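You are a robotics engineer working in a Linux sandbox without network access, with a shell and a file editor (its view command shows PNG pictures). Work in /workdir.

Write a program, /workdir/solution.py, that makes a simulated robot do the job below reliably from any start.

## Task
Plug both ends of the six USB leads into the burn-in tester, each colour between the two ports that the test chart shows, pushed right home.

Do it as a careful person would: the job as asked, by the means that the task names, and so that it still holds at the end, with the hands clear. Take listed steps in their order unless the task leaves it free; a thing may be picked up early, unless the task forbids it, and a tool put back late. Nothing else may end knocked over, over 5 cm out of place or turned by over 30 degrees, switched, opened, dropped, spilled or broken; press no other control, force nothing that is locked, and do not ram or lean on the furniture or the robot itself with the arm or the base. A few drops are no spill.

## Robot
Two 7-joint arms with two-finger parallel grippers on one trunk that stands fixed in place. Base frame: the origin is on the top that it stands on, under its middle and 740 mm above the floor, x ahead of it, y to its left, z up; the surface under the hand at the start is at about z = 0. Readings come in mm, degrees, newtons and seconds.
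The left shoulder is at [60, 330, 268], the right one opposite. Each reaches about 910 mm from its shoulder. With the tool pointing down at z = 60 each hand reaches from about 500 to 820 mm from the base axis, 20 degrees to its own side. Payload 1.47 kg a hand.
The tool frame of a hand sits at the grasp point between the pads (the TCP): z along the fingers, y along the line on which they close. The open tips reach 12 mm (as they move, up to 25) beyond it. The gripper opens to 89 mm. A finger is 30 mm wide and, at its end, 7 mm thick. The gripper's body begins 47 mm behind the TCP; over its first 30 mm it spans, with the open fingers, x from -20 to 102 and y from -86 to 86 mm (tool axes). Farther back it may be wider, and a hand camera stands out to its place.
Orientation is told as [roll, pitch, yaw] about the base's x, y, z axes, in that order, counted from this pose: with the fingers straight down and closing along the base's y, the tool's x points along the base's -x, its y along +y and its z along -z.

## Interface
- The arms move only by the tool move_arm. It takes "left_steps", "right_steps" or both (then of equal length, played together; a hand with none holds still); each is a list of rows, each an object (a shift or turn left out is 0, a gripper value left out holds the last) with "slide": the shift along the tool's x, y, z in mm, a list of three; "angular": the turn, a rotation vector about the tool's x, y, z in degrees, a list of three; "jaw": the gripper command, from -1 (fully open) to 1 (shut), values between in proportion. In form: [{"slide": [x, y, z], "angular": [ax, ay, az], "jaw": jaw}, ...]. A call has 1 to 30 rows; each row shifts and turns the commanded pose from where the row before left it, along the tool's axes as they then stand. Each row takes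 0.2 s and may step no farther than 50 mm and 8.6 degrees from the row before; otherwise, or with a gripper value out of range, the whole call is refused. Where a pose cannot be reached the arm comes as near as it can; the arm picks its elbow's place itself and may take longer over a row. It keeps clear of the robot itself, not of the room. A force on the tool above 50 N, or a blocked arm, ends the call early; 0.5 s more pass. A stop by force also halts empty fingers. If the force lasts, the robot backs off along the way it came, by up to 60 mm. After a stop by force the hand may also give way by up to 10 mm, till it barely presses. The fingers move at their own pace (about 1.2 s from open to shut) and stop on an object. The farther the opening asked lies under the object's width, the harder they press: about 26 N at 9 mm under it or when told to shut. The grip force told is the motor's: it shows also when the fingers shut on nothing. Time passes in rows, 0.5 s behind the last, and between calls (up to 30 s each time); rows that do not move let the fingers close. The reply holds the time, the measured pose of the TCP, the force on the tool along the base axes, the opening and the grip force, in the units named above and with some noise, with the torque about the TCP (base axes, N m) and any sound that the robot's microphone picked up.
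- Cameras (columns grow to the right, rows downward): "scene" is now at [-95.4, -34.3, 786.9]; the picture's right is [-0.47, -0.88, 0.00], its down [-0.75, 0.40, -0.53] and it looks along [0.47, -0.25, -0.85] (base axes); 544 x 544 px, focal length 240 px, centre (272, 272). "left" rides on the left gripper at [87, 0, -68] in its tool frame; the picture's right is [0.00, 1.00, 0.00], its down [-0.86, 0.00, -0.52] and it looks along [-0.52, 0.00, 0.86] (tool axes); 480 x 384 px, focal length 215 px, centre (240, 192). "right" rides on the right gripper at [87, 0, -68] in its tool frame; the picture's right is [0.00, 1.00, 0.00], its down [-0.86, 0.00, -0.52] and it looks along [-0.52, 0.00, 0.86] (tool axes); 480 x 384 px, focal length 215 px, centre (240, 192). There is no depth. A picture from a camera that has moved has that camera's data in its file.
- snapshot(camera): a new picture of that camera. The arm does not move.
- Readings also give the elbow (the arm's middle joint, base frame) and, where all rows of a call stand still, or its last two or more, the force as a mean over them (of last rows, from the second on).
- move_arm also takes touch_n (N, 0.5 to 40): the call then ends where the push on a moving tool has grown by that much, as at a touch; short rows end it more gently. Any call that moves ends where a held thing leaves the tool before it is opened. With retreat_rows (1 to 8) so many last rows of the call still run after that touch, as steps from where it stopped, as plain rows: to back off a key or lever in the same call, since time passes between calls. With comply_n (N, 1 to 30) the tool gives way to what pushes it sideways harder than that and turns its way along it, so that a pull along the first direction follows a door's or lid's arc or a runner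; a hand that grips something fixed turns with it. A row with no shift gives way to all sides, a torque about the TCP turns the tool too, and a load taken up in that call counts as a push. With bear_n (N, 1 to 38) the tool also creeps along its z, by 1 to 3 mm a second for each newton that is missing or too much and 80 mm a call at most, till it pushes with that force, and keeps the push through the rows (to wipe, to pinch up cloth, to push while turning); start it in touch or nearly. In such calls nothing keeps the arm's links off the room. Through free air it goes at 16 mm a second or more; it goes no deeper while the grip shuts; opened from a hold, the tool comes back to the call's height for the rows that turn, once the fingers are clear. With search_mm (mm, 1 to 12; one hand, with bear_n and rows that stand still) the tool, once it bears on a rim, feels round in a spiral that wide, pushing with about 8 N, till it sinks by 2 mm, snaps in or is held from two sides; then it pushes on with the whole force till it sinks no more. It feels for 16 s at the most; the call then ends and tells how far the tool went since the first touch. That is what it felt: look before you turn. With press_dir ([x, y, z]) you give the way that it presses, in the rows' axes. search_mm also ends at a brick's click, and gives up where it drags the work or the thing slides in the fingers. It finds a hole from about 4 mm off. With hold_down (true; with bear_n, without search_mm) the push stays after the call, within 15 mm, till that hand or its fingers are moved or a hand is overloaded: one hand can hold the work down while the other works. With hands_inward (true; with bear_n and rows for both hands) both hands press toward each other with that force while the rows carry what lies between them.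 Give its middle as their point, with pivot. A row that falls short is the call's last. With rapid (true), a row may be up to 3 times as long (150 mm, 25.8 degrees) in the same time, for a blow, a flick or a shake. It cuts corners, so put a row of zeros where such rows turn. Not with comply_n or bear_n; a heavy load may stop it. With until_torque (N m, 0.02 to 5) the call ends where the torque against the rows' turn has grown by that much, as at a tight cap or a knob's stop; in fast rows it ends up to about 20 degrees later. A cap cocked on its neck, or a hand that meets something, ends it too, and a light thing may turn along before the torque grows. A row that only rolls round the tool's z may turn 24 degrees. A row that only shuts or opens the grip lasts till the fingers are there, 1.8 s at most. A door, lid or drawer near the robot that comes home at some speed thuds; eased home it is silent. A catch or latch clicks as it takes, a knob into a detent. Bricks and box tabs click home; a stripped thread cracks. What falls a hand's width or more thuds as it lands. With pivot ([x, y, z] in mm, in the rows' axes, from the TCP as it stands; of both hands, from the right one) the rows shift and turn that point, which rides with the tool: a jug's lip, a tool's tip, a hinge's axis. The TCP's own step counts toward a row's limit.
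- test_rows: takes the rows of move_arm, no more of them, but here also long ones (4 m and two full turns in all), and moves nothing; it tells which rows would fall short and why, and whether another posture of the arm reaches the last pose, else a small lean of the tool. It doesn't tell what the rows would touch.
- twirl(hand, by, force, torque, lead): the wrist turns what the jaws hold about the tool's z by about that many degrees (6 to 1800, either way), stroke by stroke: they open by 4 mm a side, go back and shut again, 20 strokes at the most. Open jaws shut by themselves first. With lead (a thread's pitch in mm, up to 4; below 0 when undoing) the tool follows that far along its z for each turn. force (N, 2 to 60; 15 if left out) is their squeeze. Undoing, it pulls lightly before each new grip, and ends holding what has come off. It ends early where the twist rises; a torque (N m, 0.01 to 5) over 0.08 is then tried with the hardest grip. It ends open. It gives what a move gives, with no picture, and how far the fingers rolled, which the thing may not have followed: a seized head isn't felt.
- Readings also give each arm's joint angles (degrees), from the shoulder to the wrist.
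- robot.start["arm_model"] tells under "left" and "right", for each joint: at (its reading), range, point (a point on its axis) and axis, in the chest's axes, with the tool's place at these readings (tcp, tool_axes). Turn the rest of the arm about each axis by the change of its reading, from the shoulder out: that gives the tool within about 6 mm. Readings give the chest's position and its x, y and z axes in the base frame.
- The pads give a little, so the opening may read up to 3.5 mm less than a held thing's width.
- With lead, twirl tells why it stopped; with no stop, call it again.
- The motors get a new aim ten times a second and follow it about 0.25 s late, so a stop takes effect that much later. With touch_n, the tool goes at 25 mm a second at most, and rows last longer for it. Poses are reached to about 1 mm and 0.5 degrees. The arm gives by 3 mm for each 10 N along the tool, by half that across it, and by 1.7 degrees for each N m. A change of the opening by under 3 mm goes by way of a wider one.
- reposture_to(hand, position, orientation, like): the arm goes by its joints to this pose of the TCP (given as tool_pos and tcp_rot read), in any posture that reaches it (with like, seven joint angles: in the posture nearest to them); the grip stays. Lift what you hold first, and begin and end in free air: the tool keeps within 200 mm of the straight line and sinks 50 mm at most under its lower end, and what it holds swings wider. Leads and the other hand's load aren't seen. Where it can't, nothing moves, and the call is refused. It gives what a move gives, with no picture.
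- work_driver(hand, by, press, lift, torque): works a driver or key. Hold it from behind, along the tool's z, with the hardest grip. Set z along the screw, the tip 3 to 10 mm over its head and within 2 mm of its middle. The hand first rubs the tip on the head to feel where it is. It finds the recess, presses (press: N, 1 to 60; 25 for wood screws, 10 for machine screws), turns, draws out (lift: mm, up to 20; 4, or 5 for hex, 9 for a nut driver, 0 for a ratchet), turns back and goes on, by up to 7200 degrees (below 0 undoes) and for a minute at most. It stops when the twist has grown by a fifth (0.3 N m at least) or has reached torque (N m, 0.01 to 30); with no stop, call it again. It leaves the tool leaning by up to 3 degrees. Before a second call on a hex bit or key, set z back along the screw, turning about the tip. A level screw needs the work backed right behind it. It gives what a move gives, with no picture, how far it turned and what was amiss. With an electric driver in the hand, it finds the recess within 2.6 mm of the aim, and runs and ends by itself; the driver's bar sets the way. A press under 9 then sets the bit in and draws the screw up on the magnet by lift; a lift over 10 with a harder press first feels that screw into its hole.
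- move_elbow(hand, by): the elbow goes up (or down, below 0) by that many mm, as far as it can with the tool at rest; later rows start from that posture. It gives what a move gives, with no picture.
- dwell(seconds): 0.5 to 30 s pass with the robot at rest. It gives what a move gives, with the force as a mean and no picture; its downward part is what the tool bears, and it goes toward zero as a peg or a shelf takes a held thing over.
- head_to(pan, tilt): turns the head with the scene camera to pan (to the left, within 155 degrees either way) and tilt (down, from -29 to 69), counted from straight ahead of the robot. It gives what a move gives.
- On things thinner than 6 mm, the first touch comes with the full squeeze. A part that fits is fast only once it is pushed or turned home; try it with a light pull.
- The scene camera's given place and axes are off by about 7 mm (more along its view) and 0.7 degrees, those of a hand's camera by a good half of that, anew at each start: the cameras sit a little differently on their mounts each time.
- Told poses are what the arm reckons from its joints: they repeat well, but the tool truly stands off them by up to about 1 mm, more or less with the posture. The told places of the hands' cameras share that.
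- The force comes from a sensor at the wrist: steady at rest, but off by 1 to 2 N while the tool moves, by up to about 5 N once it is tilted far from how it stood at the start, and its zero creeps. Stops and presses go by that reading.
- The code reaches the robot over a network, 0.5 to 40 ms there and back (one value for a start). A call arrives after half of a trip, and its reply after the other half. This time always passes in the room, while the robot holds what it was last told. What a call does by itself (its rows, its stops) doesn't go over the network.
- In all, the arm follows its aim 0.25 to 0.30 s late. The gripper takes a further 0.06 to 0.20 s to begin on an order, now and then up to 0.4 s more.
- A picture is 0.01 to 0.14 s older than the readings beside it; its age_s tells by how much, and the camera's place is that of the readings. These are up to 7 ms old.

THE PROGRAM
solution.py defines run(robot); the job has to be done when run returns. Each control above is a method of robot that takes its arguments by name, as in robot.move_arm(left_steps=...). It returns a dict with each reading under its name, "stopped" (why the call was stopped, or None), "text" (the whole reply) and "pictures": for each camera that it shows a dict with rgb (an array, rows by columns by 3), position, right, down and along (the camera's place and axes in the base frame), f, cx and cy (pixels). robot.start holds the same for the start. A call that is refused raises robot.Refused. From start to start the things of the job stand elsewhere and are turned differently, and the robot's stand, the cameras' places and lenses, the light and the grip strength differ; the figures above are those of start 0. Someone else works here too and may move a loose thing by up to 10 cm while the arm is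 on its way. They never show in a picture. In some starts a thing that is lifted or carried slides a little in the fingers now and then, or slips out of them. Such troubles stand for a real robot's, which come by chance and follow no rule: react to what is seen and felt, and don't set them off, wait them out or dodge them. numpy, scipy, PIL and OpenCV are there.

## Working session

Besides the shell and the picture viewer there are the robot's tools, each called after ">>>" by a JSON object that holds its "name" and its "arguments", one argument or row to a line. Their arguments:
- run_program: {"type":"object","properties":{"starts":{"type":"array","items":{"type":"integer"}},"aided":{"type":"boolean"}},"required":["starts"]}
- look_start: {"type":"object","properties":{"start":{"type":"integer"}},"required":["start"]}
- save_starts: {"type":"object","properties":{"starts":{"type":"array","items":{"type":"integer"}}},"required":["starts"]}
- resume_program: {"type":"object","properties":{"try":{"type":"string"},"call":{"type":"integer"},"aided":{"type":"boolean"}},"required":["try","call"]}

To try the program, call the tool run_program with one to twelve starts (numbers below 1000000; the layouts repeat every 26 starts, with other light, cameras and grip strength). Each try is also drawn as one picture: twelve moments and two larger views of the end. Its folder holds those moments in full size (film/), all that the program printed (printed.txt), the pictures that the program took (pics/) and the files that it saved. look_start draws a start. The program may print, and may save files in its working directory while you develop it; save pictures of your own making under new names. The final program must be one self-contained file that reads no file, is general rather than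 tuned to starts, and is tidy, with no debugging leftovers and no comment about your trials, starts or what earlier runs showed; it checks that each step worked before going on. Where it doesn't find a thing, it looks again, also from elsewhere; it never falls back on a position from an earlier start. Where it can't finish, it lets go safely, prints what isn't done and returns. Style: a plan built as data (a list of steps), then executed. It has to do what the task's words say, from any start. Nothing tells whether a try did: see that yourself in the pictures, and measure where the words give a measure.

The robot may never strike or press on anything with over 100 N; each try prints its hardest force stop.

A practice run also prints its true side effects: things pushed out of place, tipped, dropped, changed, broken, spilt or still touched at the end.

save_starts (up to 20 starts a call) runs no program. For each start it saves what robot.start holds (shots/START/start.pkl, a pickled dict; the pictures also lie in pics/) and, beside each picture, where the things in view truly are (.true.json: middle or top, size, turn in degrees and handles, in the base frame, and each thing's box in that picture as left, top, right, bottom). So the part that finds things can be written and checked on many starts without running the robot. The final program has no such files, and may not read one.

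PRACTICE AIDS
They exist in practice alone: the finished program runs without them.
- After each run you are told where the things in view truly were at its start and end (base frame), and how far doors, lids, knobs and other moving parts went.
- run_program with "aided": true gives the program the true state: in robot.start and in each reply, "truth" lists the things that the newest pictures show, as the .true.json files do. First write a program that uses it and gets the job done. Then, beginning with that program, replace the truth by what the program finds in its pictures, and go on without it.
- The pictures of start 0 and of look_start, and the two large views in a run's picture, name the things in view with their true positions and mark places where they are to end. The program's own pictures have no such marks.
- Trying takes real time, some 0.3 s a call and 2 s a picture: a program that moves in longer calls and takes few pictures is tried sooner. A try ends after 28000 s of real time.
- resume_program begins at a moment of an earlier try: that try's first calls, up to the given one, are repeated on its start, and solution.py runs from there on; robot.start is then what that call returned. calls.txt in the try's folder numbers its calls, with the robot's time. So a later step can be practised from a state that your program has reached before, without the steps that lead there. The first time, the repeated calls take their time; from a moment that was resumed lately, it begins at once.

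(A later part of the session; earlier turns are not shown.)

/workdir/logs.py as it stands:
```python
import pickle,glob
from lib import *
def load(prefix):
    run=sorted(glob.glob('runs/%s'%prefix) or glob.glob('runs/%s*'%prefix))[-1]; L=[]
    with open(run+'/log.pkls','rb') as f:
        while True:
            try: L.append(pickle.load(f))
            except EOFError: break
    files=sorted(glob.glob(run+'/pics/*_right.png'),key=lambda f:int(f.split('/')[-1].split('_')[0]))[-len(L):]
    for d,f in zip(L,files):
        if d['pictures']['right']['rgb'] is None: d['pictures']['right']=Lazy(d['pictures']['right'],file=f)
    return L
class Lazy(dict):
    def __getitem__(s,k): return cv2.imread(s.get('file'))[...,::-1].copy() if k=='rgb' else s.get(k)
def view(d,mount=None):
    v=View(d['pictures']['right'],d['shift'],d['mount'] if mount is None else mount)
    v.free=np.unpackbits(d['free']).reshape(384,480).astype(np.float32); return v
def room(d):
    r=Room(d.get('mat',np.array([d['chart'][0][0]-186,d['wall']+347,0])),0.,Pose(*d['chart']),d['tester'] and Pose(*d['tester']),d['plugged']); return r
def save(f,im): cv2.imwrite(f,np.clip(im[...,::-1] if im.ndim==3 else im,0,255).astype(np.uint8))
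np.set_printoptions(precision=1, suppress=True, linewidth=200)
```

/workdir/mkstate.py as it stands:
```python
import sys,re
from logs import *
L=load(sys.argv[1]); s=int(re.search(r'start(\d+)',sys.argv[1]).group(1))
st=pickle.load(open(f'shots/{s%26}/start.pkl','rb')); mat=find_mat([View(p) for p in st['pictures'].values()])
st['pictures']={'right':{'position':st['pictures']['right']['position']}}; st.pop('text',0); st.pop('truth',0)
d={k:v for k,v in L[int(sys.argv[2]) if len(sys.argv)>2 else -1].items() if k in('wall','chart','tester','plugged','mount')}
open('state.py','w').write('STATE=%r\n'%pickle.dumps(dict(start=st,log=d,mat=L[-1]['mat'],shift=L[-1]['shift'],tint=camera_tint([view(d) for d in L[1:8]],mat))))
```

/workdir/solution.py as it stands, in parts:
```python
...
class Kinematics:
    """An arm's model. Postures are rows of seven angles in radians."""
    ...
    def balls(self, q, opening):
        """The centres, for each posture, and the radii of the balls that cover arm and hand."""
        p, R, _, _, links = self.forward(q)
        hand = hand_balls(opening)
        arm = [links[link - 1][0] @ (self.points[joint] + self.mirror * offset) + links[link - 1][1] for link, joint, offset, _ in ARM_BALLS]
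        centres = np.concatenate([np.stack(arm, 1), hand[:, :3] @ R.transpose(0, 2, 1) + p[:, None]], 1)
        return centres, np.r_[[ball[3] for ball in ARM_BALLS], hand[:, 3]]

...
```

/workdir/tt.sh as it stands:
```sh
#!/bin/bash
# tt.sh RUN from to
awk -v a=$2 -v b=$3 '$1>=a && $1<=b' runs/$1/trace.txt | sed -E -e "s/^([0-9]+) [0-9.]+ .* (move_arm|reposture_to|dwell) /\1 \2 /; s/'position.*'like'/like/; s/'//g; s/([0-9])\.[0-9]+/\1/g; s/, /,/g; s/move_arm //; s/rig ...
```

```bash
cd /workdir && ./tt.sh 046_start249 1098 1108 190; echo; ./tt.sh 046_start249 1298 1322 150; echo;  ./tt.sh 046_start249 1520 1538 190; cat t_c.py why.py
```

```text
1098 {R9,touch_n: 6} -> [247,-556,47] [-20,-14,-169] q [-49,6,0,142,-1,57,-56] F [-0,-0,-0] w 0   
1099 {L1} -> [247,-556,47] [-20,-14,-169] q [-49,6,0,142,-1,57,-56] F [-0,-0,-0] w 0 L [472,429,509] [-0,3,-1] 0 [-14,-44,4,160,7,-26,-94]   
1100 RP {like: [75,-43,3,159,6,-26,-93]} -> [247,-556,47] [-20,-14,-169] q [-49,6,0,142,-1,57,-56] F [-0,0,-0] w 0 L [158,-82,509] [0,1,-2] 0 [73,-44,4,160,2,-26,-89]   
1101 {L30} -> [247,-556,47] [-20,-14,-169] q [-49,6,0,142,-1,57,-56] F [0,0,-0] w 0 L [183,-89,395] [0,0,-0] 0 [57,-23,11,118,11,66,10]   
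1102 {L22} -> [247,-556,47] [-20,-14,-169] q [-49,6,0,142,-1,57,-56] F [-0,0,-0] w 0 L [227,-260,261] [0,-0,-0] 0 [47,15,29,102,-4,46,81]   
1103 {L30} -> [247,-556,47] [-20,-14,-169] q [-49,6,0,142,-1,57,-56] F [-0,-0,-0] w 0 L [182,-88,395] [0,-0,-0] 0 [66,-23,4,118,8,66,-54]   
1104 {L20} -> [247,-556,47] [-20,-14,-169] q [-49,6,0,142,-1,57,-56] F [-0,0,-0] w 0 L [158,-80,509] [0,1,-2] 0 [74,-44,3,160,4,-26,-91]   
1105 {L1} -> [247,-556,47] [-20,-14,-169] q [-49,6,0,142,-1,57,-56] F [-0,0,-0] w 0 L [158,-80,509] [0,1,-2] 23 [74,-44,3,160,4,-26,-91]   
1106 RP {like: [-14,-43,3,159,6,-26,-93]} -> [247,-556,47] [-20,-14,-169] q [-49,6,0,142,-1,57,-56] F [-0,-0,-0] w 0 L [472,429,509] [-0,4,-1] 23 [-15,-44,3,160,5,-26,-93]   
1107 {R1} -> [247,-557,48] [-20,-14,-169] q [-49,6,0,142,-1,57,-56] F [-0,-1,-0] w 24   
1108 {R1} -> [247,-557,48] [-20,-14,-169] q [-49,6,0,142,-1,57,-56] F [-0,-2,-0] w 24   

1298 {R6,bear_n: 25} -> [291,-466,82] [1,-31,-176] q [-8,0,-12,144,-15,66,-15] F [-4,0,22] w 16   
1299 {R2} -> [291,-466,82] [1,-30,-175] q [-8,-1,-12,145,-15,65,-15] F [0,-3,5] w 16   
1300 {R2} -> [291,-466,82] [0,-30,-175] q [-8,-1,-12,145,-15,65,-15] F [1,-1,2] w 16   
1301 {R2} -> [290,-466,82] [0,-30,-175] q [-8,-2,-12,145,-15,65,-15] F [2,-1,-0] w 16   
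1302 {R1} -> [289,-466,82] [0,-30,-175] q [-8,-2,-12,145,-15,65,-15] F [0,-0,-0] w 24   
1303 {R12} -> [362,-460,263] [0,-30,-176] q [-6,-4,-9,116,-11,98,-18] F [-0,-0,-0] w 24   
1304 {L2} -> [362,-460,263] [0,-30,-175] q [-6,-4,-9,116,-11,98,-18] F [-0,-0,-0] w 24 L [254,-458,236] [1,1,-2] 7 [79,61,-4,78,1,-49,-142]   
1305 {R1} -> [362,-460,263] [0,-30,-175] q [-6,-4,-9,116,-11,98,-18] F [-0,-0,-0] w 22   
1306 {R3} -> [409,-479,369] [0,-30,-176] q [-6,6,-10,87,-11,116,-23] F [-0,-0,-0] w 22   
1307 RP {like: [29,-0,-43,100,-25,123,-33]} -> [317,-502,369] [0,-50,-165] q [-5,0,-9,100,-26,124,-34] F [-0,-0,-0] w 22   
1308 {R2} -> [322,-495,370] [0,-50,-166] q [-5,0,-8,100,-25,124,-33] F [-0,-0,-0] w 22   
1309 RP {like: [29,-0,-43,100,-25,123,-33]} -> [317,-502,370] [0,-50,-166] q [-5,0,-9,100,-26,124,-34] F [-0,-0,-0] w 22   
1310 {R2} -> [323,-495,370] [0,-50,-166] q [-4,1,-8,99,-25,124,-33] F [0,-0,-0] w 22   
1311 RP {like: [29,-0,-43,100,-25,123,-33]} -> [318,-502,370] [0,-50,-166] q [-5,0,-9,100,-26,124,-34] F [-0,-0,-0] w 22   
1312 {R2} -> [322,-495,370] [0,-50,-166] q [-4,0,-8,100,-25,124,-33] F [0,-1,-0] w 22   
1313 RP {like: [29,-0,-43,100,-25,123,-33]} -> [317,-503,370] [0,-50,-166] q [-5,0,-9,100,-26,124,-34] F [-0,-0,-0] w 22   
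1314 {R1} -> [317,-503,370] [0,-50,-165] q [-5,0,-9,100,-26,124,-34] F [-0,-0,-0] w 24   
1315 {R1} -> [317,-503,370] [-0,-50,-165] q [-5,0,-9,100,-26,124,-34] F [-0,-1,-0] w 24   
1316 {R1} -> [317,-503,370] [-0,-50,-165] q [-5,0,-9,100,-26,124,-34] F [-0,-0,-0] w 24   
1317 {L3} -> [317,-503,370] [-0,-50,-165] q [-5,0,-9,100,-26,124,-34] F [-0,-0,-0] w 24 L [309,-458,236] [1,1,-2] 7 [72,64,-4,71,-7,-46,-136]   
1318 {R1} -> [317,-503,370] [-0,-50,-165] q [-5,0,-9,100,-26,124,-34] F [-0,-0,-0] w 22   
1319 {R2} -> [322,-495,369] [-0,-50,-165] q [-5,0,-8,100,-25,124,-33] F [-0,-0,-0] w 22   
1320 RP {like: [15,13,-35,90,-18,122,-42]} -> [359,-511,345] [-9,-50,-160] q [14,14,-34,90,-19,123,-42] F [0,-0,-0] w 22   
1321 RP {like: [35,26,-63,81,-12,121,-51]} -> [396,-508,370] [0,-50,-166] q [33,26,-60,81,-14,122,-50] F [-0,-0,-0] w 22   
1322 {R4} -> [326,-471,323] [0,-50,-165] q [51,1,-62,106,-21,118,-28] F [-0,-0,-0] w 22   

1520 {L6} -> [331,-251,456] [-79,28,-135] q [-19,0,-1,106,52,141,-68] F [-0,-0,-0] w 6 L [285,-232,434] [0,1,-2] 23 [58,4,12,134,3,-47,-123]   
1521 {L1} -> [331,-251,456] [-79,28,-135] q [-19,0,-1,106,52,141,-68] F [0,-0,-1] w 6 L [285,-233,435] [0,1,-1] 6 [58,4,12,134,3,-47,-123]   
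1522 {R1} -> [331,-251,456] [-79,28,-135] q [-19,0,-2,106,52,141,-68] F [-0,-0,-1] w 27   
1523 {R5} -> [428,-251,463] [-79,28,-135] q [-17,18,0,83,60,141,-59] F [-0,-0,-0] w 27   
1524 {R2} -> [428,-192,463] [-79,28,-135] q [-13,15,2,88,63,134,-57] F [-0,-0,-0] w 27   
1525 {L7} -> [428,-192,463] [-79,28,-135] q [-13,15,2,88,63,134,-57] F [-0,-1,-0] w 27 L [274,-281,432] [0,1,-2] 6 [61,11,13,125,5,-46,-132]   
1526 {R1} -> [428,-192,463] [-79,28,-135] q [-13,15,2,88,63,134,-57] F [-0,-0,-0] w 27   
1527 {R4} -> [447,-215,498] [-79,28,-135] q [-22,20,12,77,65,137,-49] F [-0,-0,-0] w 27   
1528 {R2} -> [447,-154,497] [-79,28,-135] q [-21,18,19,81,65,129,-47] F [-0,-0,-0] w 27   
1529 {L6} -> [447,-155,497] [-79,28,-135] q [-22,18,19,81,65,129,-47] F [-0,-0,-0] w 27 L [274,-281,432] [0,1,-3] 6 [61,11,13,125,5,-46,-132]   
1530 {R4} -> [465,-177,532] [-79,28,-135] q [-22,24,20,68,68,132,-39] F [-0,-0,-0] w 27   
1531 {R2} -> [465,-178,532] [-79,28,-135] q [-22,24,20,68,68,133,-39] F [-0,-0,-0] w 27   
1532 {L1} -> [465,-178,532] [-79,28,-135] q [-22,24,20,68,68,133,-39] F [-0,-0,-0] w 27 L [274,-281,432] [0,1,-2] 6 [61,11,13,125,5,-46,-132]   
1533 {L10} -> [465,-178,532] [-79,28,-135] q [-22,24,20,68,68,133,-39] F [-0,-1,-0] w 27 L [274,-281,431] [0,1,-3] 6 [61,11,13,125,5,-46,-132]   
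1534 {R1} -> [465,-178,532] [-79,28,-135] q [-22,24,20,68,68,133,-39] F [-0,-0,-0] w 27   
1535 {R2} -> [465,-178,532] [-79,28,-135] q [-22,24,20,68,68,133,-39] F [-0,-0,-0] w 27   
1536 {L1} -> [465,-178,532] [-79,28,-135] q [-22,24,20,68,68,133,-39] F [-0,-0,-0] w 27 L [274,-281,431] [0,1,-2] 6 [61,11,13,125,5,-46,-132]   
1537 {L10} -> [465,-178,532] [-79,28,-135] q [-22,24,20,68,68,133,-39] F [-0,-0,-0] w 27 L [274,-281,431] [0,1,-2] 6 [61,11,13,125,5,-46,-132]   
1538 {R1} -> [465,-178,532] [-79,28,-135] q [-22,24,20,68,68,133,-39] F [-0,-0,-0] w 27   
import pickle,sys,why,mock
import solution as S
from solution import *
def bench(n):
    D=pickle.load(open('tmp/layout%d.pkl'%n,'rb')); b=Bench(mock.Mock(S,pickle.load(open('shots/%d/start.pkl'%n,'rb'))))
    b.room.tester,b.room.chart,b.room.floor=Pose(*D['tester']),Pose(*D['chart']),0.; b.leads={c:Lead(*p) for c,p in D['paths'].items()}; b.stirred=set()
    b.columns={(c,k):k.labels.index(l) for k,ls in ((S.WIDE,'123456'),(S.SLIM,'CAEBFD')) for c,l in zip(S.COLOURS,ls)}; return b
if __name__=='__main__':
    b=bench(0); b.arm.grip(0); T=b.room.tester; print(b.mat)
    for sh in (-100,100):
        for w in carry_ways(b,T@Pose(sh*X)): print(sh,w.detail,why.why(S,b.arm,w.pose,w.legs))
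        for tilt in (15,30,45):
            P=np.array([b.left.posture(end_grips(t,(tilt,0),18,up)[0]) for t in (T,T@Pose(sh*X)) for up in (0,220)]); c,r=b.left.model.balls(P,0); d=(replace(b.room,tester=None).distance(c)-r)[:,WRIST_BALLS]
            print(tilt,np.degrees(P[:,3]).round(),d.min(1).round(),d.argmin(1))
def at(run,call):
    """offline Bench in the state of a run at a call"""
    import re,logs
    n=int(run.split('start')[1]); b=bench(n%26); R=b.robot; b.left.get_ready()
    lines=[l for l in open('runs/%s/trace.txt'%run) if int(l.split()[0])<=call]; l=lines[-1]; t=float(l.split()[1])
    d=[d for d in logs.load(run) if int(d['tag'].split()[-1])<=t][-1]
    b.room.tester,b.room.chart,b.room.plugged,b.room.mat=Pose(*d['tester']),Pose(*d['chart']),d['plugged'],d['mat']; b.mat=d['mat']
    R.q['right']=np.radians(eval(re.search(r' q (\[.*?\])',l).group(1))); R.w['right']=float(re.search(r' w ([\d.]+)',l).group(1)); R.aim['right']=R.K['right'].pose(R.q['right'])
    b.arm.reply=R.reply(); b.arm.aim=b.arm.pose; return b
def seen(run,call,colours):
    """bench at a call, with the leads from the last survey before it"""
    import logs
    b=at(run,call); t=float([l for l in open('runs/%s/trace.txt'%run) if int(l.split()[0])<=call][-1].split()[1]); L=logs.load(run)
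    tint=camera_tint([logs.view(d,L[-1]['mount']) for d in L[1:8]],b.mat)
    def is_s(d):
        v=logs.view(d); return min(norm((v.pose.p+320*v.pose.R@(0,-.276,.961)-b.mat-(x,y,0))*(1,.4,1)) for x in(200,30,-150) for y in(170,-170))<32
    I=[i for i,d in enumerate(L) if int(d['tag'].split()[-1])<=t and is_s(d)]; I=[i for i in I if i>I[-1]-6]; V=[logs.view(L[i]) for i in I]
    for v in V: v.bench=bench_pixels(v,b.room)
    b.leads=find_leads(V,colours,tint,b.room,b.leads,b.decoys); b.loose=list(colours); print('views',I,'mat',b.mat,'T',b.room.tester.p,heading(b.room.tester.R[:,0]))
    for c,l in b.leads.items(): print(c,l.path[::17,:2].round().tolist(),round(l.gap_to(b.room.tester)))
    return b
import numpy as np
def terms(S,K,q,room,opening):
    import inspect,textwrap
    if not hasattr(S,'_cl'):
        src=textwrap.dedent(inspect.getsource(S.Kinematics.clearance)).replace('return np.minimum.reduce([d.min(1) for d in found])','return found').replace('def clearance','def _cl'); exec(src,S.__dict__)
    F=S._cl(K,q,room,opening); names=['room','floor','column','self','pole','polefoot','other']
    M=np.array([d.min(1) for d in F]); return M.min(0),['%s%d'%(names[k],F[k][i].argmin()) for i,k in enumerate(M.argmin(0))]
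def why(S,arm,pose,legs):
    K=arm.model; q=K.postures(pose,arm.posture,400); start=pose
    if not len(q): return 'no posture at %s'%pose.p
    g=np.full(len(q),99.); w=['']*len(q)
    for li,(ps,room) in enumerate([([pose],S.replace(arm.room,shy=True)),*legs]):
        for start in S.subdivide(start,ps,30,8):
            q1,miss=K.solve(q,start,2); c,nm=terms(S,K,q1,room,arm.opening); sl=np.degrees(np.minimum(q1-K.limits[0],K.limits[1]-q1))
            for v,n in ((30-15*miss,['miss']*len(q)),(38-np.degrees(np.abs(q1-q).max(1)),['jump']*len(q)),(sl.min(1)-4,['J%d'%(j+1) for j in sl.argmin(1)]),(c,nm)):
                for i in np.flatnonzero(v<g): g[i]=v[i]; w[i]='%s leg%d %s q%s'%(n[i],li,start.p.round(),np.degrees(q1[i]).round())
            q=q1
    out={}
    for i in np.argsort(-g): out.setdefault(w[i].split()[0],'%.0f %s'%(g[i],w[i]))
    import re
    return re.sub(r'\. *| +',' ',' | '.join(list(out.values())[:2]))
def hook(S,key=' '):
    if hasattr(S,'_go'): return
    S._go=S.Arm.go
    def go(arm,pose,*legs,**k):
        try: return S._go(arm,pose,*legs,**k)
        except S.NoWay as e:
            if key in S.TAG[0]: print('   WHY',S.TAG[0],e,why(S,arm,pose,legs))
            raise
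    S.Arm.go=go
    ce=S.Arm.could_enter
    def could(arm,ways,room,*a):
        ways=list(ways); ok=ce(arm,ways,room,*a)
        if not ok and key in S.TAG[0]:
            t=S.copy(arm); t.room=room; print('\n  CANNOT',len(ways),room.tester.p[:2].round())
            for w in ways[:9]: print('    ',why(S,t,w.pose,w.legs))
        return ok
    S.Arm.could_enter=could
```

```bash
cd /workdir && cat t_gap.py; cat mock.py | head -120
```

```text
import re,glob,pickle
from solution import *
st=pickle.load(open('shots/0/start.pkl','rb')); KR,KL=Kinematics(st,'right'),Kinematics(st,'left'); rec=[]
for f in sorted(glob.glob('runs/03[1-6]_*/trace.txt')):
    ql=None; Q=[]
    for l in open(f):
        m=re.search(r' L \[.*?\] \[.*?\] [\d.]+ (\[.*?\])',l)
        if m: ql=eval(m.group(1))
        if ql: Q.append((int(l.split()[0]),*eval(re.search(r' q (\[.*?\])',l).group(1)),*ql))
    if not Q: continue
    Q=np.array(Q); a,ra=KR.balls(np.radians(Q[:,1:8]),15); b,rb=KL.balls(np.radians(Q[:,8:]),15)
    D=norm(a[:,:20,None]-b[:,None])-ra[:20,None]-rb
    for k in range(20):
        i,j=np.unravel_index(D[:,k].argmin(),D[:,k].shape); rec.append((k,round(D[i,k,j]),f[5:17],int(Q[i,0]),int(j)))
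for k in range(20): print(k,[r[1:] for r in sorted(rec) if r[0]==k][:4])
"""Kinematic stand-in for the robot, to try the planning offline."""
import pickle,sys,time,glob,json
import numpy as np
class Refused(Exception): pass
class Mock:
    Refused=Refused
    def __init__(s,S,start):
        s.S=S; s.start=start; s.K={h:S.Kinematics(start,h) for h in('left','right')}; s.q={h:np.radians(start[h+'_joint angles']) for h in s.K}
        s.aim={h:S.read_pose(start,h) for h in s.K}; s.w={h:88.7 for h in s.K}; s.t=0; s.held=lambda h:0; s.rep=0; s.gap=99
    def reply(s,stopped=None,**k):
        d=dict(text='',stopped=stopped,time_s=s.t,**k)
        for h in s.K:
            a=s.S.pose_arguments(s.K[h].pose(s.q[h])); d.update({h+'_tool_pos':np.round(a['position'],1).tolist(),h+'_tcp_rot':np.round(a['orientation'],2).tolist(),h+'_joint angles':np.degrees(s.q[h]).tolist(),h+'_width':s.w[h],h+'_wrist_force':[0,0,0]})
        return d
    def check(s):
        (a,ra),(b,rb)=[s.K[h].balls(s.q[h][None],s.w[h]) for h in s.K]; D=s.S.cdist(a[0],b[0])-ra[:,None]-rb; D[-12:,-12:]=99
        if D.min()<min(s.gap,0): print('  ARMS TOUCH',round(D.min()),np.unravel_index(D.argmin(),D.shape),s.S.TAG[0])
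        s.gap=min(s.gap,D.min())
    def move_arm(s,left_steps=(),right_steps=(),**o):
        S=s.S
        for i in range(max(len(left_steps),len(right_steps))):
            for h,rows in (('left',left_steps),('right',right_steps)):
                if not rows: continue
                r=rows[i]; assert len(rows)<=30 and np.linalg.norm(r.get('slide',0))<=50 and np.linalg.norm(r.get('angular',0))<=8.6
                s.aim[h]=s.aim[h].nudged(np.r_[r.get('slide',[0,0,0]),r.get('angular',[0,0,0])])
                s.q[h]=s.K[h].solve(s.q[h][None],s.aim[h],3)[0][0]
                if 'jaw' in r: s.w[h]=(1-r['jaw'])*44.5; s.w[h]=max(s.w[h],s.held(h)) if r['jaw']>.9 else s.w[h]
            s.t+=.2; s.check()
        s.t+=.5
        return s.reply(**({'heard':'snap'} if 'bear_n' in o else {}))
    def reposture_to(s,hand,position,orientation,like):
        s.aim[hand]=s.S.read_pose({'x_tool_pos':position,'x_tcp_rot':orientation},'x'); q0=s.q[hand]; q1=s.K[hand].solve(np.radians([like]),s.aim[hand],5)[0][0]
        for k in np.linspace(0,1,8): s.q[hand]=q0+k*(q1-q0); s.check()
        s.t+=2.5; s.rep+=hand=='right'; return s.reply()
    def move_elbow(s,hand,by):
        K=s.K[hand]; print('  elbow',np.degrees(s.q[hand]).round(),K.swivel(s.q[hand][None]).round()); q=s.q[hand].copy(); q[0]=-np.radians(s.S.heading(s.aim[hand].p-K.base)); q[2]=q[4]=0; s.q[hand]=K.solve(q[None],s.aim[hand],9)[0][0]; return s.reply()
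    def dwell(s,seconds): s.t+=seconds; return s.reply()
    def snapshot(s,camera):
        p0=s.start['pictures']['right']; M=s.K['right'].pose(s.q['right'])@s.S.read_pose(s.start,'right').inverse()
        return {'pictures':{'right':dict(p0,position=M.out(p0['position']),**{k:M.R@p0[k] for k in('right','down','along')})}}
```

```bash
cd /workdir && export OMP_NUM_THREADS=1 OPENBLAS_NUM_THREADS=1 && cat > t_gap2.py <<'E'
import re,sys,pickle
from solution import *
st=pickle.load(open('shots/0/start.pkl','rb')); KR,KL=Kinematics(st,'right'),Kinematics(st,'left')
def state(run,call):
    ql=None
    for l in open('runs/%s/trace.txt'%run):
        if int(l.split()[0])>call: break
        m=re.search(r' L \[.*?\] \[.*?\] [\d.]+ (\[.*?\])',l)
        if m: ql=eval(m.group(1))
        qr=eval(re.search(r' q (\[.*?\])',l).group(1))
    return np.radians(qr),np.radians(ql)
if __name__=='__main__':
  for c in sys.argv[2:]:
    qr,ql=state(sys.argv[1],int(c)); a,ra=KR.balls(qr[None],15); b,rb=KL.balls(ql[None],7); D=cdist(a[0],b[0])-ra[:,None]-rb
    I=np.argsort(D.min(1))[:4]; print(c,[(int(i),int(D[i].argmin()),round(D[i].min()),a[0,i].round().tolist(),b[0,D[i].argmin()].round().tolist()) for i in I])
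E
python t_gap2.py 046_start249 1039 1043 1046 1102 1520 1525 1529 1533 | sed 's/\.0//g'
```

```text
1039 [(6, 24, 5, [159, -362, 485], [222, -345, 447]), (7, 23, 5, [215, -360, 521], [227, -370, 449]), (3, 16, 7, [112, -258, 333], [179, -186, 351]), (4, 19, 14, [127, -295, 398], [228, -265, 423])]
1043 [(6, 24, -8, [154, -351, 489], [203, -362, 452]), (8, 23, 1, [204, -391, 524], [208, -386, 453]), (4, 19, 4, [120, -288, 400], [214, -282, 428]), (7, 24, 8, [208, -341, 527], [203, -362, 452])]
1046 [(6, 24, -1, [151, -342, 490], [206, -361, 453]), (8, 23, 3, [206, -377, 526], [211, -386, 454]), (4, 19, 11, [114, -284, 400], [215, -281, 429]), (7, 20, 14, [203, -328, 530], [227, -324, 429])]
1102 [(3, 20, 23, [129, -280, 338], [222, -223, 362]), (2, 44, 32, [124, -274, 268], [216, -267, 272]), (4, 19, 52, [111, -305, 407], [221, -209, 404]), (1, 43, 75, [86, -307, 268], [216, -272, 256])]
1520 [(42, 42, 13, [316, -238, 435], [303, -251, 426]), (36, 37, 13, [306, -242, 454], [285, -239, 440]), (43, 42, 18, [331, -249, 437], [303, -251, 426]), (37, 36, 20, [318, -255, 462], [296, -254, 438])]
1525 [(4, 25, 9, [108, -285, 403], [175, -250, 386]), (3, 26, 25, [97, -251, 336], [170, -237, 386]), (5, 25, 58, [105, -341, 442], [175, -250, 386]), (7, 23, 65, [187, -342, 538], [225, -238, 463])]
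1529 [(4, 25, 3, [121, -295, 401], [175, -250, 386]), (3, 26, 16, [112, -259, 335], [170, -237, 386]), (5, 25, 61, [112, -351, 439], [175, -250, 386]), (7, 23, 67, [195, -351, 533], [225, -238, 463])]
1533 [(4, 25, -3, [133, -300, 396], [175, -250, 386]), (3, 33, 14, [118, -262, 332], [179, -234, 373]), (7, 40, 56, [220, -360, 518], [255, -292, 434]), (5, 25, 57, [128, -358, 433], [175, -250, 386])]
```

```bash
cd /workdir && cat runs/046_start253/printed.txt | cut -c1-140 | uniq | head -40; grep white runs/046_start253/notes.txt | cut -c1-200; cat harness.py | head -90
```

```text
white lead: pick it up: the arm has no room for it 259
white lead: pick it up: the arm has no room for it 303
white lead: push the slim plug home: the slim plug does not go in 931
white lead: take the hanging wide plug: the fingers missed the wide plug 1087
white lead: take the hanging wide plug: the fingers missed the wide plug 1104
white lead: take the hanging wide plug: the fingers missed the wide plug 1121
white lead: take the hanging wide plug: the arm has no room for it 1212
white lead: take the hanging wide plug: the hanging plug is not to be seen 1230
white lead: take the hanging wide plug: the fingers missed the wide plug 1245
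Not done: the white lead is not plugged in at both ends.
white lying 0.64 0.31 None [-0.  0.  1.]
white lying 0.63 0.33 None [-0.  0.  1.]
white lying 0.64 0.32 None [-0.  0.  1.]
white hang 0.4 None [0. 2. 2.] 19
white take 0 30
white held None
white wide -0.5 10.8 ['snap'] [0.1 0.9]
white held None
white slim 5.4 10.1 [''] [ 0.9 -1.9]
white held None
white slim 6.3 10.1 [''] [-0.3 -0.9]
white held None
white slim 4.6 10.2 [''] [1. 2.]
white held None
white slim 5.0 10.2 [''] [ 1.1 -6. ]
white drag 0.0 [ 454. -396.   26.] [ 0.  0. -1.] [ 60. 100.   0.] -> [ 427. -301.    4.] call 990
white drag 2.5 [ 449. -394.   26.] [ 0.  0. -1.] [ 60. 100.   0.] -> [ 427. -299.    4.] call 1024
white lying 0.45 0.23 None [-0.  -1.   0.1]
white hang 0.29 None [-13.  18.   5.] 46
white take 0 30
white hang 0.26 None [-13.  22.  -1.] 52
white take 0 30
white hang 0.27 None [-12.  24.  -5.] 55
white take 0 30
white lying 0.53 0.28 None [-0.1 -0.7  0.7]
white hang 0.19 None [-12.  24.  -4.] 8
white hang 0.3 None [-17.  19.   1.] 6
white take 0 30
import pickle, time, traceback
np.set_printoptions(precision=1, suppress=True, linewidth=200)
LOG=[]; TRUTH={}; TAG=['']
class Spy:
    def __init__(s, r): s.r=r; s.start=r.start; s.Refused=r.Refused; s.note(r.start); s.t=0
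    def note(s, d):
        for t in d.get('truth',[]) or []: TRUTH[t['name']]=t
        s.t=d.get('time_s',getattr(s,'t',0))
    def __getattr__(s, n):
        f=getattr(s.r,n)
        def g(**k):
            d=f(**k); s.note(d); s.last=d; s.n=s.__dict__.get('n',0)+1
            if 'right_tool_pos' in d:
                with open('trace.txt','a') as o: print(s.n,round(s.t,1),TAG[0],n,{a:(len(b) if 'steps' in a else np.round(np.float64(b),1).tolist()) for a,b in k.items() if a not in('hand','press_dir')},'->',d['right_tool_pos'],d['right_tcp_rot'],'q',[round(a) for a in d['right_joint angles']],'F',d.get('right_mean force',d['right_wrist_force']),'w',d['right_width'],*(('L',d['left_tool_pos'],d['left_wrist_force'],d['left_width'],[round(a) for a in d['left_joint angles']]) if 'left_steps' in k or k.get('hand')=='left' else ()),d.get('heard',''),d.get('stopped') or '',{a:b for a,b in d.items() if not a.startswith(('left','right','chest','head','text','truth','pictures','time_s','stopped','heard'))} or '',file=o)
            if d.get('stopped') and 'as much as was asked' not in d['stopped'] and 'search_mm' not in k: print('  STOP',round(s.t),n,d['stopped'][:150],d.get('right_tool_pos'),[round(a) for a in d.get('right_joint angles',[])],d.get('right_wrist_force'))
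            if n=='reposture_to' and np.abs(np.array(d[k['hand']+'_joint angles'])-k['like']).max()>25: print('  REPOSTURE off',np.round(k['like']),np.round(d[k['hand']+'_joint angles']))
            return d
        return g
_look=Arm.look
def _logged(self):
    v=_look(self); d=self.robot.last
    room=self.room; P=lambda p:None if p is None else (p.p,p.R)
    LOG.append(dict(pictures={'right':dict(d['pictures']['right'],rgb=None)},truth=d.get('truth'),cam='right',tag=TAG[0]+' %d'%self.robot.t,reply={k:x for k,x in self.reply.items() if k.startswith('right')},
        shift=self.camera_shift,mount=self.mount,free=np.packbits(v.free>0),tester=P(room.tester),chart=P(room.chart),wall=room.wall_y,mat=room.mat,plugged=list(room.plugged)))
    v.index=len(LOG)-1
    with open('log.pkls','ab') as f: pickle.dump(LOG[-1],f)
    return v
Arm.look=_logged
def tr(*keys):
    for n,t in TRUTH.items():
        if any(k in n for k in keys) and 'lead' not in n: print('   T',n,t['centre'],t.get('yaw'),t.get('tilt'),t.get('foot_top_z'))
def resumed(robot):
    """Bench from an earlier run's log (embedded by mkstate.py)."""
    S=pickle.loads(STATE); robot=Spy(robot); now=robot.dwell(seconds=.5); robot.start=S['start']
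    b=Bench.__new__(Bench); b.robot=robot; d=S['log']
    b.room=Room(S['mat'],0.,Pose(*d['chart']),Pose(*d['tester']),d['plugged']); b.mat=S['mat']
    b.arm=Arm(robot,b.room); b.arm.reply=now; b.arm.aim=b.arm.pose; b.arm.mount=d['mount']
    b.left=LeftHand(b.arm); b.tint=S['tint']; b.arm.camera_shift=S['shift']; b.home=None; b.balked_tilts=[]; b.loose=list(COLOURS); b.leads={}; b.stirred=set(COLOURS)
    b.columns={(c,k):k.labels.index(l) for k,ls in ((WIDE,'123456'),(SLIM,'CAEBFD')) for c,l in zip(COLOURS,ls)}
    return b
def NOTE(*a):
    with open('notes.txt','a') as o: print(*a,file=o)
def ERR(c,k,P):
    g=TRUTH.pop(f'{c} {k.name} plug',None)
    return g and str(P.into(g['centre'])-(-(k.body[0]-k.shell[0])/2,0,0))+' t%s'%g.get('tilt')
SQ=[26]; PEEK=lambda arm:''
```

```bash
cd /workdir && cat src/p6b_plugs.py; sed -n '/def locate_hanging/,/^$/p;/def locate_slim/,/^$/p' src/p7_survey.py; cat show.py
```

```text
# ---------------------------------------------------------------- seeing a plug
# A plug's pose has its origin where the shell leaves the body, x toward the tip and y across the width.

def box_edges(size, middle, skip_rear=False):
    """Points along a box's edges, with the normals of the two faces that meet there."""
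    rows, half = [], np.array(size) / 2
    for along, (a, b) in zip((X, Y, Z), ((Y, Z), (X, Z), (X, Y))):
        count = max(1, round(size @ along / 3))
        for first, second in ((s * a, t * b) for s in (-1, 1) for t in (-1, 1)):
            if not (skip_rear and first[0] < 0):
                rows += [(middle * X + half * (first + second + k * along), first, second) for k in (np.arange(count) * 2 + 1) / count - 1]
    return np.float32(rows).transpose(1, 0, 2)


class PlugShape:
    def __init__(self, kind):
        length = kind.body[0]
        body, shell = box_edges(np.array(kind.body) - 2, -length / 2), box_edges(kind.shell, kind.shell[0] / 2, True)
        self.kind, self.on_body = kind, np.r_[np.ones(body.shape[1]), np.zeros(shell.shape[1])].astype(np.float32)
        self.points, self.first, self.second = np.concatenate([body, shell], 1)
        self.tail = np.float32([(-length - d, 0, 0) for d in (2.5, 5, 7.5, 10)])
        self.radii = np.float32(np.r_[self.on_body, np.repeat([3.0, 2.8, 2.6, 2.4], 2)])    # of the edges and the tail
        self.girth = len(self.points) / 2 + 8
        self.core = np.float32([(-length * a, kind.body[1] * b, 0) for a in (0.15, 0.38, 0.62, 0.85) for b in (-0.3, 0, 0.3)])


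SHAPES = {kind: PlugShape(kind) for kind in (WIDE, SLIM)}


class Evidence:
    """A picture prepared for judging poses of a plug of one colour."""

    def __init__(self, view, like, contrast=0.35):
        self.view, self.like, self.contrast = view, like, contrast    # the contrast that makes half an edge
        image = np.dstack([np.log(view.rgb + 12), like]).astype(np.float32)
        self.images = {reach: cv2.GaussianBlur(image, (0, 0), 0.6 * reach) for reach in (3.0, 1.7, 1.0)}

    def score(self, shape, places, axes, reach):
        """For each pose, how well its edges and its colour agree with the picture, about 0 to 1."""
        view = self.view
        axes, places = (view.pose.R.T @ axes).astype(np.float32), view.pose.into(places).astype(np.float32)
        eye = -np.einsum("ni,nij->nj", places, axes)

        def project(points):
            local = axes @ points.T + places[..., None]
            return (local[:, 0] + 1j * local[:, 1]) * (np.float32(view.f) / local[:, 2]) + np.complex64(complex(*view.centre))

        def read(image, pixels):
            return cv2.remap(image, np.ascontiguousarray(pixels, np.complex64).view(np.float32).reshape(*pixels.shape, 2), None, cv2.INTER_LINEAR)

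        a, b = ((eye @ n.T - (shape.points * n).sum(1)) / norm(eye)[:, None] for n in (shape.first, shape.second))
        pixels, tail = project(shape.points), project(shape.tail)
        run = project(shape.points + np.cross(shape.first, shape.second)) - pixels
        scale, across = np.float32(view.f) / places[:, 2:], 1j * np.exp(1j * np.angle(tail[:, :1] - tail[:, -1:]))
        sides = np.tile(np.hstack([across, -across]), len(shape.tail))
        outline, length, on_body = (np.hstack([part, np.ones(sides.shape, np.float32)])
                                    for part in (a * b < 0, np.minimum(np.abs(run) / scale, 1), shape.on_body + 0 * a))
        crease = np.hstack([ramp(np.minimum(a, b), 0.12, 0.35), np.zeros(sides.shape, np.float32)])
        outward = np.hstack([1j * np.sign(a) * run / (np.abs(run) + 1e-6), sides])
        pixels = np.hstack([pixels, tail.repeat(2, 1)]) + outward * outline * scale * shape.radii
        step = read(self.images[reach], pixels - reach * outward) - read(self.images[reach], pixels + reach * outward)
        contrast = np.sqrt(np.einsum("nki,nki->nk", step[..., :3], step[..., :3]))
        edge = contrast / (contrast + self.contrast)
        agreement = outline * (edge - 0.3 + on_body * (0.5 * step[..., 3] - 0.1)) + 0.5 * crease * (edge - 0.25)
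        core = project(shape.core)
        filled = 0.4 + (np.sqrt(read(self.like, core)) - 0.4) * read(view.free, core)
        return ((0.15 * outline + (agreement - 0.15 * outline) * read(view.free, pixels)) * length).sum(1) / shape.girth + 0.25 * filled.mean(1)


def plug_places(evidence, points, count):
    """Those of a block of points (planes, rows, columns) that the pictures show inside a plug-sized spot."""
    answers, flat = [], points.reshape(-1, *points.shape[2:])
    for item in evidence:
        scale = item.view.f / norm(points.mean((0, 1, 2)) - item.view.pose.p)
        spot = cv2.GaussianBlur(item.like, (0, 0), 4.5 * scale) - 0.6 * cv2.GaussianBlur(item.like, (0, 0), 14 * scale)
        answers.append(np.where(item.view.shows(flat), item.view.sample(flat, spot), 0.15).reshape(points.shape[:3]))
    answer = 0.3 * np.min(answers, 0) + 0.7 * np.mean(answers, 0)
    peaks = (answer == ndimage.maximum_filter(answer, 7)) & (answer > max(0.16, 0.6 * answer.max()))
    return points[peaks][np.argsort(-answer[peaks])][:count]


def lowest_point(kind, places, axes):
    """The height of the lowest corner for poses of a plug."""
    rise = axes[..., 2, :]
    return places[..., 2] + np.minimum(-rise[..., 0] * kind.body[0] - np.abs(rise) @ kind.body, rise[..., 0] * kind.shell[0] - np.abs(rise) @ kind.shell) / 2


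def climb(merit, kind, places, axes, stages, freedom=np.ones(6)):
    """Improves poses by ever finer random trials; a stage is (poses kept, rounds, mm, pixels). Gives the best and its merit."""
    random, middle, trials = np.random.default_rng(0), kind.body[0] * 0.4, 48
    centres, merits = places - axes[..., 0] * middle, merit(places, axes, stages[0][3])
    shares = np.log(9.5 / np.arange(1, 10))
    for keep, rounds, mm, reach in stages:
        chosen, merits = [], merits.copy()
        while len(chosen) < keep and merits.max() > -9:
            chosen.append(np.argmax(merits))
            merits[(np.abs(np.einsum("nij,ij->nj", axes, axes[chosen[-1]])).min(1) > np.cos(mm / 5)) & (axes[..., 0] @ axes[chosen[-1], :, 0] > 0)
                   & (norm(centres - centres[chosen[-1]]) < 2 * mm)] = -10
        centres, axes = centres[chosen], axes[chosen]
        spread = np.tile(np.diag(mm * freedom * (1, 1, 1, 0.1, 0.07, 0.07) + 1e-6) ** 2, (len(chosen), 1, 1))
        for _ in range(rounds):
            moves = random.normal(size=(len(chosen), trials, 6)) @ np.linalg.cholesky(spread).transpose(0, 2, 1)
            turned = (axes[:, None] @ Rotation.from_rotvec(moves[..., 3:].reshape(-1, 3)).as_matrix().reshape(-1, trials, 3, 3)).reshape(-1, 3, 3)
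            shifted = (centres[:, None] + moves[..., :3] @ axes.transpose(0, 2, 1)).reshape(-1, 3)
            order = np.argsort(-merit(shifted + turned[..., 0] * middle, turned, reach).reshape(-1, trials))
            best = np.take_along_axis(moves, order[:, :len(shares), None], 1)
            move = shares @ best / shares.sum()
            spread = 0.6 * spread + 0.4 * np.einsum("k,nki,nkj->nij", shares / shares.sum(), best, best)
            centres, axes = centres + np.einsum("nij,nj->ni", axes, move[:, :3]), axes @ Rotation.from_rotvec(move[:, 3:]).as_matrix()
        merits = merit(centres + axes[..., 0] * middle, axes, reach)
    i = np.argmax(merits)
    return Pose(centres[i] + axes[i, :, 0] * middle, axes[i]), float(merits[i])


def plug_merit(evidence, kind, flatness):
    """A function that judges poses of a plug by those pictures that show it. `flatness` is the bonus for lying flat."""
    def merit(places, axes, reach):
        low, probes = lowest_point(kind, places, axes) + 1, places[None, ::1 + len(places) // 50]
        showing = [item for item in evidence if item.view.shows(probes).any()] or evidence
        shares = [norm(item.view.pose.p - places[0]) ** -2 for item in showing]
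        return np.average([item.score(SHAPES[kind], places, axes, reach) for item in showing], 0, shares) \
            - 0.03 * np.maximum(-low - 1, 0) - 0.03 * ramp(low, 1, 5) - flatness * np.tanh(4 * norm(axes[:, :2, 2]))
    return merit


def find_lying_plug(evidence, kind, spots):
    """A plug with the middle of its body near one of some spots: its pose, z upward, and its merit."""
    turns = [turn(Z, yaw) @ turn(Y, dip) @ turn(X, roll) for dip, every in ((-25, 30), (0, 15), (25, 20), (50, 30))
             for yaw in range(0, 360, every) for roll in (-45, 0, 45, 90)]
    axes = np.tile(turns, (len(spots), 1, 1))
    places = spots.repeat(len(turns), 0) + axes[..., 0] * kind.body[0] / 2
    pose, best = climb(plug_merit(evidence, kind, 0.1), kind, places, axes, ((24, 6, 2.5, 3.0), (12, 12, 1.4, 1.7), (6, 18, 0.8, 1.0)))
    return (pose if pose.R[2, 2] > 0 else pose @ Pose(R=turn(X, 180))), best


def find_hanging_plug(evidence, expected):
    """The wide plug that hangs about plumb near an expected pose: its pose and its merit."""
    fits = plug_merit(evidence, WIDE, 0.0)

    def merit(places, axes, reach):
        far = norm(expected.into(places) / (14, 24, 18))
        return fits(places, axes, reach) - 0.1 * ramp(norm(axes[:, :2, 0]), 0.08, 0.4) - 0.08 * ramp(far, 0.6, 2)

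    near, span = expected.out(-WIDE.body[0] / 2 * X), np.arange(-60, 61, 2.0)
    spots = plug_places(evidence, np.stack([near + grid(span, span, z) for z in np.arange(-30, 41, 2.0)]), 3) - WIDE.body[0] / 2 * Z
    places = np.r_[expected.out(list(product(range(-9, 10, 3), range(-21, 22, 3), range(-15, 16, 3)))), spots]
    turns = np.array([turn(Z, twist) @ expected.R for twist in (-50, -25, 0, 25, 50)])
    pose, best = climb(merit, WIDE, places.repeat(len(turns), 0), np.tile(turns, (len(places), 1, 1)), ((40, 6, 1.6, 1.7), (12, 12, 1.2, 1.7), (6, 18, 0.8, 1.0)))
    return (pose if pose.R[:, 2] @ expected.R[:, 2] > 0 else pose @ Pose(R=turn(X, 180))), best


    def locate_slim(self, colour):
        """The pose of a loose lead's slim plug, from a close look."""
        lead = self.lead(colour)
        near = lead.path[0]
        evidence = [self.evidence(view, colour) for view in self.views_of(near, 170, (12, 30), 3)]
        self.track_tester([item.view for item in evidence], 8)
        for reach in (30, 90):
            span = np.arange(-reach, reach + 1, 2.0)
            points = np.stack([grid(span + near[0], span + near[1], z) for z in np.arange(2, 30, 2.0)])
            plug, merit = find_lying_plug(evidence, SLIM, np.r_[plug_places(evidence, points, 3), [near]])
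            other = find_lying_plug(evidence, WIDE, plug.out([-11 * X]))[1]
            NOTE(colour, 'lying', round(merit, 2), round(other, 2), ERR(colour, SLIM, plug), plug.R[2])
            if other > max(0.4, merit + 0.03):
                self.leads[colour] = Lead(lead.path[::-1], lead.shown[::-1])
                raise Trouble("the slim plug is at the other end")
            if merit > (0.33 if norm(plug.out(-11 * X) - near) < 8 else 0.4):
                return plug
        self.decoys[colour].append((near, 20))
        raise Trouble("the slim plug is not where it was")

    def locate_hanging(self, colour, views, expected):
        if colour != "white":
            return find_hanging_plug([self.evidence(view, colour) for view in views], expected)
        return find_hanging_plug([Evidence(view, paleness(view, self.tint), 0.1) for view in views], expected)

import sys
from logs import *
L=load(sys.argv[1])
cols=int(sys.argv[2]);s=float(sys.argv[3]); idx=[]
for a in sys.argv[4:]:
    if ':' in a: i,j=a.split(':'); idx+=list(range(len(L)))[int(i or 0):int(j) if j else None]
    elif a.lstrip('-').isdigit(): idx.append(int(a)%len(L))
    else: idx+=[k for k,d in enumerate(L) if a in d['tag']]
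ims=[]
for k in idx or range(len(L)):
    d=L[k];im=d['pictures']['right']['rgb'][...,::-1].copy()
    im=cv2.resize(im,(int(480*s),int(384*s)),interpolation=cv2.INTER_CUBIC if s>=1 else cv2.INTER_AREA)
    cv2.putText(im,f"{k} {d['tag']}",(3,14),0,.5,(255,0,255),1); ims.append(im)
while len(ims)%cols: ims.append(ims[0]*0)
cv2.imwrite('tmp/a.png',np.vstack([np.hstack(ims[i:i+cols]) for i in range(0,len(ims),cols)]))
```

```bash
cd /workdir && export OMP_NUM_THREADS=1 OPENBLAS_NUM_THREADS=1 && python - <<'E'
from logs import *
L=load('046_start253')
print([(i,d['tag'][12:30],d['tag'].split()[-1]) for i,d in enumerate(L) if 'white' in d['tag'] and ('hanging' in d['tag'] or 'slim plug home' in d['tag'])])
E
./tt.sh 046_start253 890 932 170
```

```text
[(123, 'take the hanging w', '1497'), (124, 'take the hanging w', '1499'), (125, 'take the hanging w', '1500'), (127, 'push the slim plug', '1570'), (128, 'push the slim plug', '1578'), (129, 'push the slim plug', '1586'), (130, 'push the slim plug', '1595'), (158, 'take the hanging w', '1852'), (159, 'take the hanging w', '1854'), (160, 'take the hanging w', '1855'), (161, 'take the hanging w', '1872'), (162, 'take the hanging w', '1874'), (163, 'take the hanging w', '1875'), (164, 'take the hanging w', '1893'), (165, 'take the hanging w', '1894'), (166, 'take the hanging w', '1896'), (179, 'take the hanging w', '2073'), (180, 'take the hanging w', '2075'), (181, 'take the hanging w', '2077'), (182, 'take the hanging w', '2086'), (183, 'take the hanging w', '2088'), (184, 'take the hanging w', '2089')]
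890 RP {like: [5,-24,-27,113,-22,104,-36]} -> [292,-539,370] [0,-19,-164] q [4,-24,-26,113,-22,105,-37] F [0,-0,-0] w 22   
891 {R3} -> [292,-539,339] [-0,-19,-164] q [4,-25,-27,119,-22,100,-36] F [0,-1,-0] w 22   
892 {R9} -> [316,-532,282] [-0,-19,-164] q [4,-21,-28,125,-21,90,-33] F [0,-0,-0] w 22   
893 {R1} -> [316,-532,282] [0,-19,-164] q [4,-21,-28,125,-21,90,-33] F [0,-1,0] w 12   
894 {L1} -> [316,-532,282] [-0,-19,-164] q [4,-21,-28,125,-21,90,-33] F [0,-0,0] w 12 L [295,-521,236] [-0,0,0] 24 [77,84,-12,34,5,-27,-138]   
895 {L16} -> [316,-532,282] [-0,-19,-164] q [4,-21,-28,125,-21,90,-33] F [0,-0,0] w 12 L [236,-343,325] [-0,0,0] 24 [81,31,-5,115,3,-57,-125]   
896 {L3} -> [316,-532,282] [-0,-19,-164] q [4,-21,-28,125,-21,90,-33] F [-0,-0,0] w 12 L [236,-299,325] [0,0,0] 24 [80,26,-6,126,1,-61,-124]   
897 {R3} -> [315,-473,339] [0,-20,-164] q [7,-24,-20,119,-17,102,-27] F [0,-2,-6] w 12   
898 {L1} -> [316,-473,340] [0,-20,-164] q [7,-24,-20,119,-17,102,-27] F [0,-2,-6] w 12 L [236,-299,325] [-0,0,0] 24 [80,25,-6,126,1,-61,-124]   
899 {L10} -> [316,-473,340] [0,-20,-164] q [7,-24,-20,119,-17,102,-27] F [1,-2,-6] w 12 L [170,-79,509] [0,0,0] 24 [78,-44,2,160,13,-26,-101]   
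900 RP {like: [-14,-43,3,159,6,-26,-93]} -> [316,-473,340] [0,-20,-164] q [7,-24,-20,119,-17,102,-27] F [0,-2,-6] w 11 L [471,429,510] [-0,0,0] 24 [-14,-44,3,160,6,-26,-9
901 {R19} -> [285,-578,121] [-0,15,173] q [-5,-35,-54,161,-29,34,-26] F [0,-0,0] w 11   
902 {R6} -> [293,-580,97] [-0,15,173] q [0,-28,-59,162,-28,27,-27] F [-0,-0,0] w 11   
904 {R5,touch_n: 4} -> [293,-580,87] [-0,15,173] q [2,-26,-61,162,-27,24,-28] F [-0,-0,0] w 11   
905 {R6,bear_n: 22} -> [295,-581,82] [-0,15,173] q [3,-24,-63,162,-26,22,-29] F [-3,5,17] w 12   
906 {R2} -> [294,-581,82] [0,15,173] q [3,-24,-63,162,-26,22,-29] F [0,0,7] w 12   
907 {R2} -> [293,-581,83] [0,15,173] q [2,-25,-62,162,-26,22,-29] F [0,-1,3] w 12   
908 {R3} -> [292,-579,95] [-0,15,173] q [0,-28,-59,162,-27,26,-28] F [-0,-0,-0] w 12   
909 {R4} -> [292,-579,96] [-0,15,173] q [-1,-28,-58,162,-27,26,-28] F [-0,-0,-0] w 12   
911 {R5,touch_n: 4} -> [292,-579,86] [-0,15,173] q [1,-26,-61,162,-26,23,-29] F [-0,-0,0] w 12   
912 {R6,bear_n: 22} -> [294,-580,82] [0,14,173] q [2,-24,-62,162,-26,22,-29] F [-3,4,17] w 12   
913 {R2} -> [294,-579,82] [0,15,173] q [2,-24,-61,162,-26,22,-29] F [0,-0,7] w 12   
914 {R2} -> [293,-579,82] [0,14,173] q [2,-24,-61,163,-27,22,-29] F [0,-1,2] w 12   
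915 {R2} -> [292,-578,83] [0,14,173] q [1,-25,-61,163,-27,22,-28] F [-0,-1,0] w 12   
916 {R3} -> [292,-578,96] [0,14,173] q [-1,-28,-58,162,-28,26,-27] F [-0,-0,-0] w 12   
917 {R4} -> [290,-579,97] [-0,15,173] q [-2,-29,-58,162,-27,27,-28] F [-0,-0,-0] w 12   
919 {R5,touch_n: 4} -> [290,-580,88] [-0,15,173] q [0,-26,-60,162,-27,24,-29] F [-0,-0,0] w 12   
920 {R6,bear_n: 22} -> [291,-581,82] [-0,14,173] q [2,-24,-62,162,-26,22,-30] F [-3,5,17] w 12   
921 {R2} -> [290,-581,82] [0,15,173] q [1,-25,-62,163,-26,22,-30] F [0,0,8] w 12   
922 {R2} -> [290,-580,82] [0,15,173] q [1,-25,-62,163,-26,22,-30] F [0,-1,3] w 12   
923 {R2} -> [289,-579,83] [-0,15,173] q [1,-25,-61,163,-26,23,-30] F [0,-1,1] w 12   
924 {R3} -> [289,-579,96] [-0,15,173] q [-2,-28,-58,162,-27,27,-28] F [-0,-0,-0] w 12   
925 {R4} -> [297,-580,97] [0,15,173] q [0,-27,-58,162,-26,26,-28] F [0,-0,0] w 12   
927 {R5,touch_n: 4} -> [298,-580,87] [0,15,173] q [2,-25,-61,162,-25,23,-29] F [0,-0,0] w 12   
928 {R6,bear_n: 22} -> [298,-582,82] [0,15,173] q [4,-23,-62,162,-24,21,-30] F [-3,5,17] w 12   
929 {R2} -> [298,-581,82] [0,15,173] q [3,-24,-62,162,-24,21,-30] F [-0,-0,7] w 12   
930 {R2} -> [298,-581,83] [0,15,173] q [3,-24,-62,162,-25,21,-30] F [0,-1,2] w 12   
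931 {R3} -> [297,-579,95] [0,15,173] q [0,-27,-58,162,-26,25,-28] F [-0,-0,-0] w 12   
932 {R1} -> [297,-579,96] [0,15,173] q [0,-27,-58,162,-26,25,-28] F [0,-0,0] w 25   
```

```bash
cd /workdir && export OMP_NUM_THREADS=1 OPENBLAS_NUM_THREADS=1 && python t_gap2.py 046_start249 945 946 947 | sed 's/\.0//g'; python t_gap2.py 046_start253 894 895 896 | sed 's/\.0//g'; for r in runs/04[456]_*; do awk -v r=$r '/take the slim plug back/ && /left_steps/ {match($0,/left_steps.: [0-9]+/); n=substr($0,RSTART+13,RLENGTH-13); if (prev>8 && n==3) print r,$1; prev=n+0}' $r/trace.txt; done
```

```text
945 [(36, 37, 7, [254, -456, 266], [249, -458, 247]), (42, 36, 10, [260, -477, 266], [259, -475, 248]), (39, 43, 13, [276, -450, 258], [266, -454, 235]), (45, 42, 14, [282, -471, 258], [269, -472, 240])]
946 [(0, 26, 43, [64, -339, 268], [153, -315, 205]), (37, 36, 48, [262, -450, 282], [242, -393, 279]), (40, 42, 49, [279, -446, 276], [252, -391, 270]), (28, 36, 51, [275, -440, 315], [242, -393, 279])]
947 [(0, 25, 57, [64, -339, 268], [155, -283, 202]), (1, 26, 59, [46, -298, 268], [151, -270, 202]), (2, 26, 74, [25, -252, 268], [151, -270, 202]), (23, 36, 77, [283, -415, 337], [241, -347, 276])]
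894 [(36, 37, 10, [295, -530, 266], [299, -526, 245]), (39, 37, 10, [317, -524, 258], [299, -526, 245]), (45, 36, 11, [322, -545, 258], [308, -542, 245]), (42, 36, 16, [300, -551, 266], [308, -542, 245])]
895 [(1, 26, 13, [58, -295, 268], [137, -294, 287]), (0, 25, 20, [61, -340, 268], [141, -307, 288]), (2, 26, 29, [54, -245, 268], [137, -294, 287]), (3, 26, 62, [29, -247, 333], [137, -294, 287])]
896 [(2, 26, 19, [54, -245, 268], [142, -246, 272]), (1, 25, 26, [58, -295, 268], [146, -260, 272]), (0, 25, 48, [61, -340, 268], [146, -260, 272]), (3, 26, 64, [29, -247, 333], [142, -246, 272])]
runs/046_start249 947
runs/046_start253 896
```

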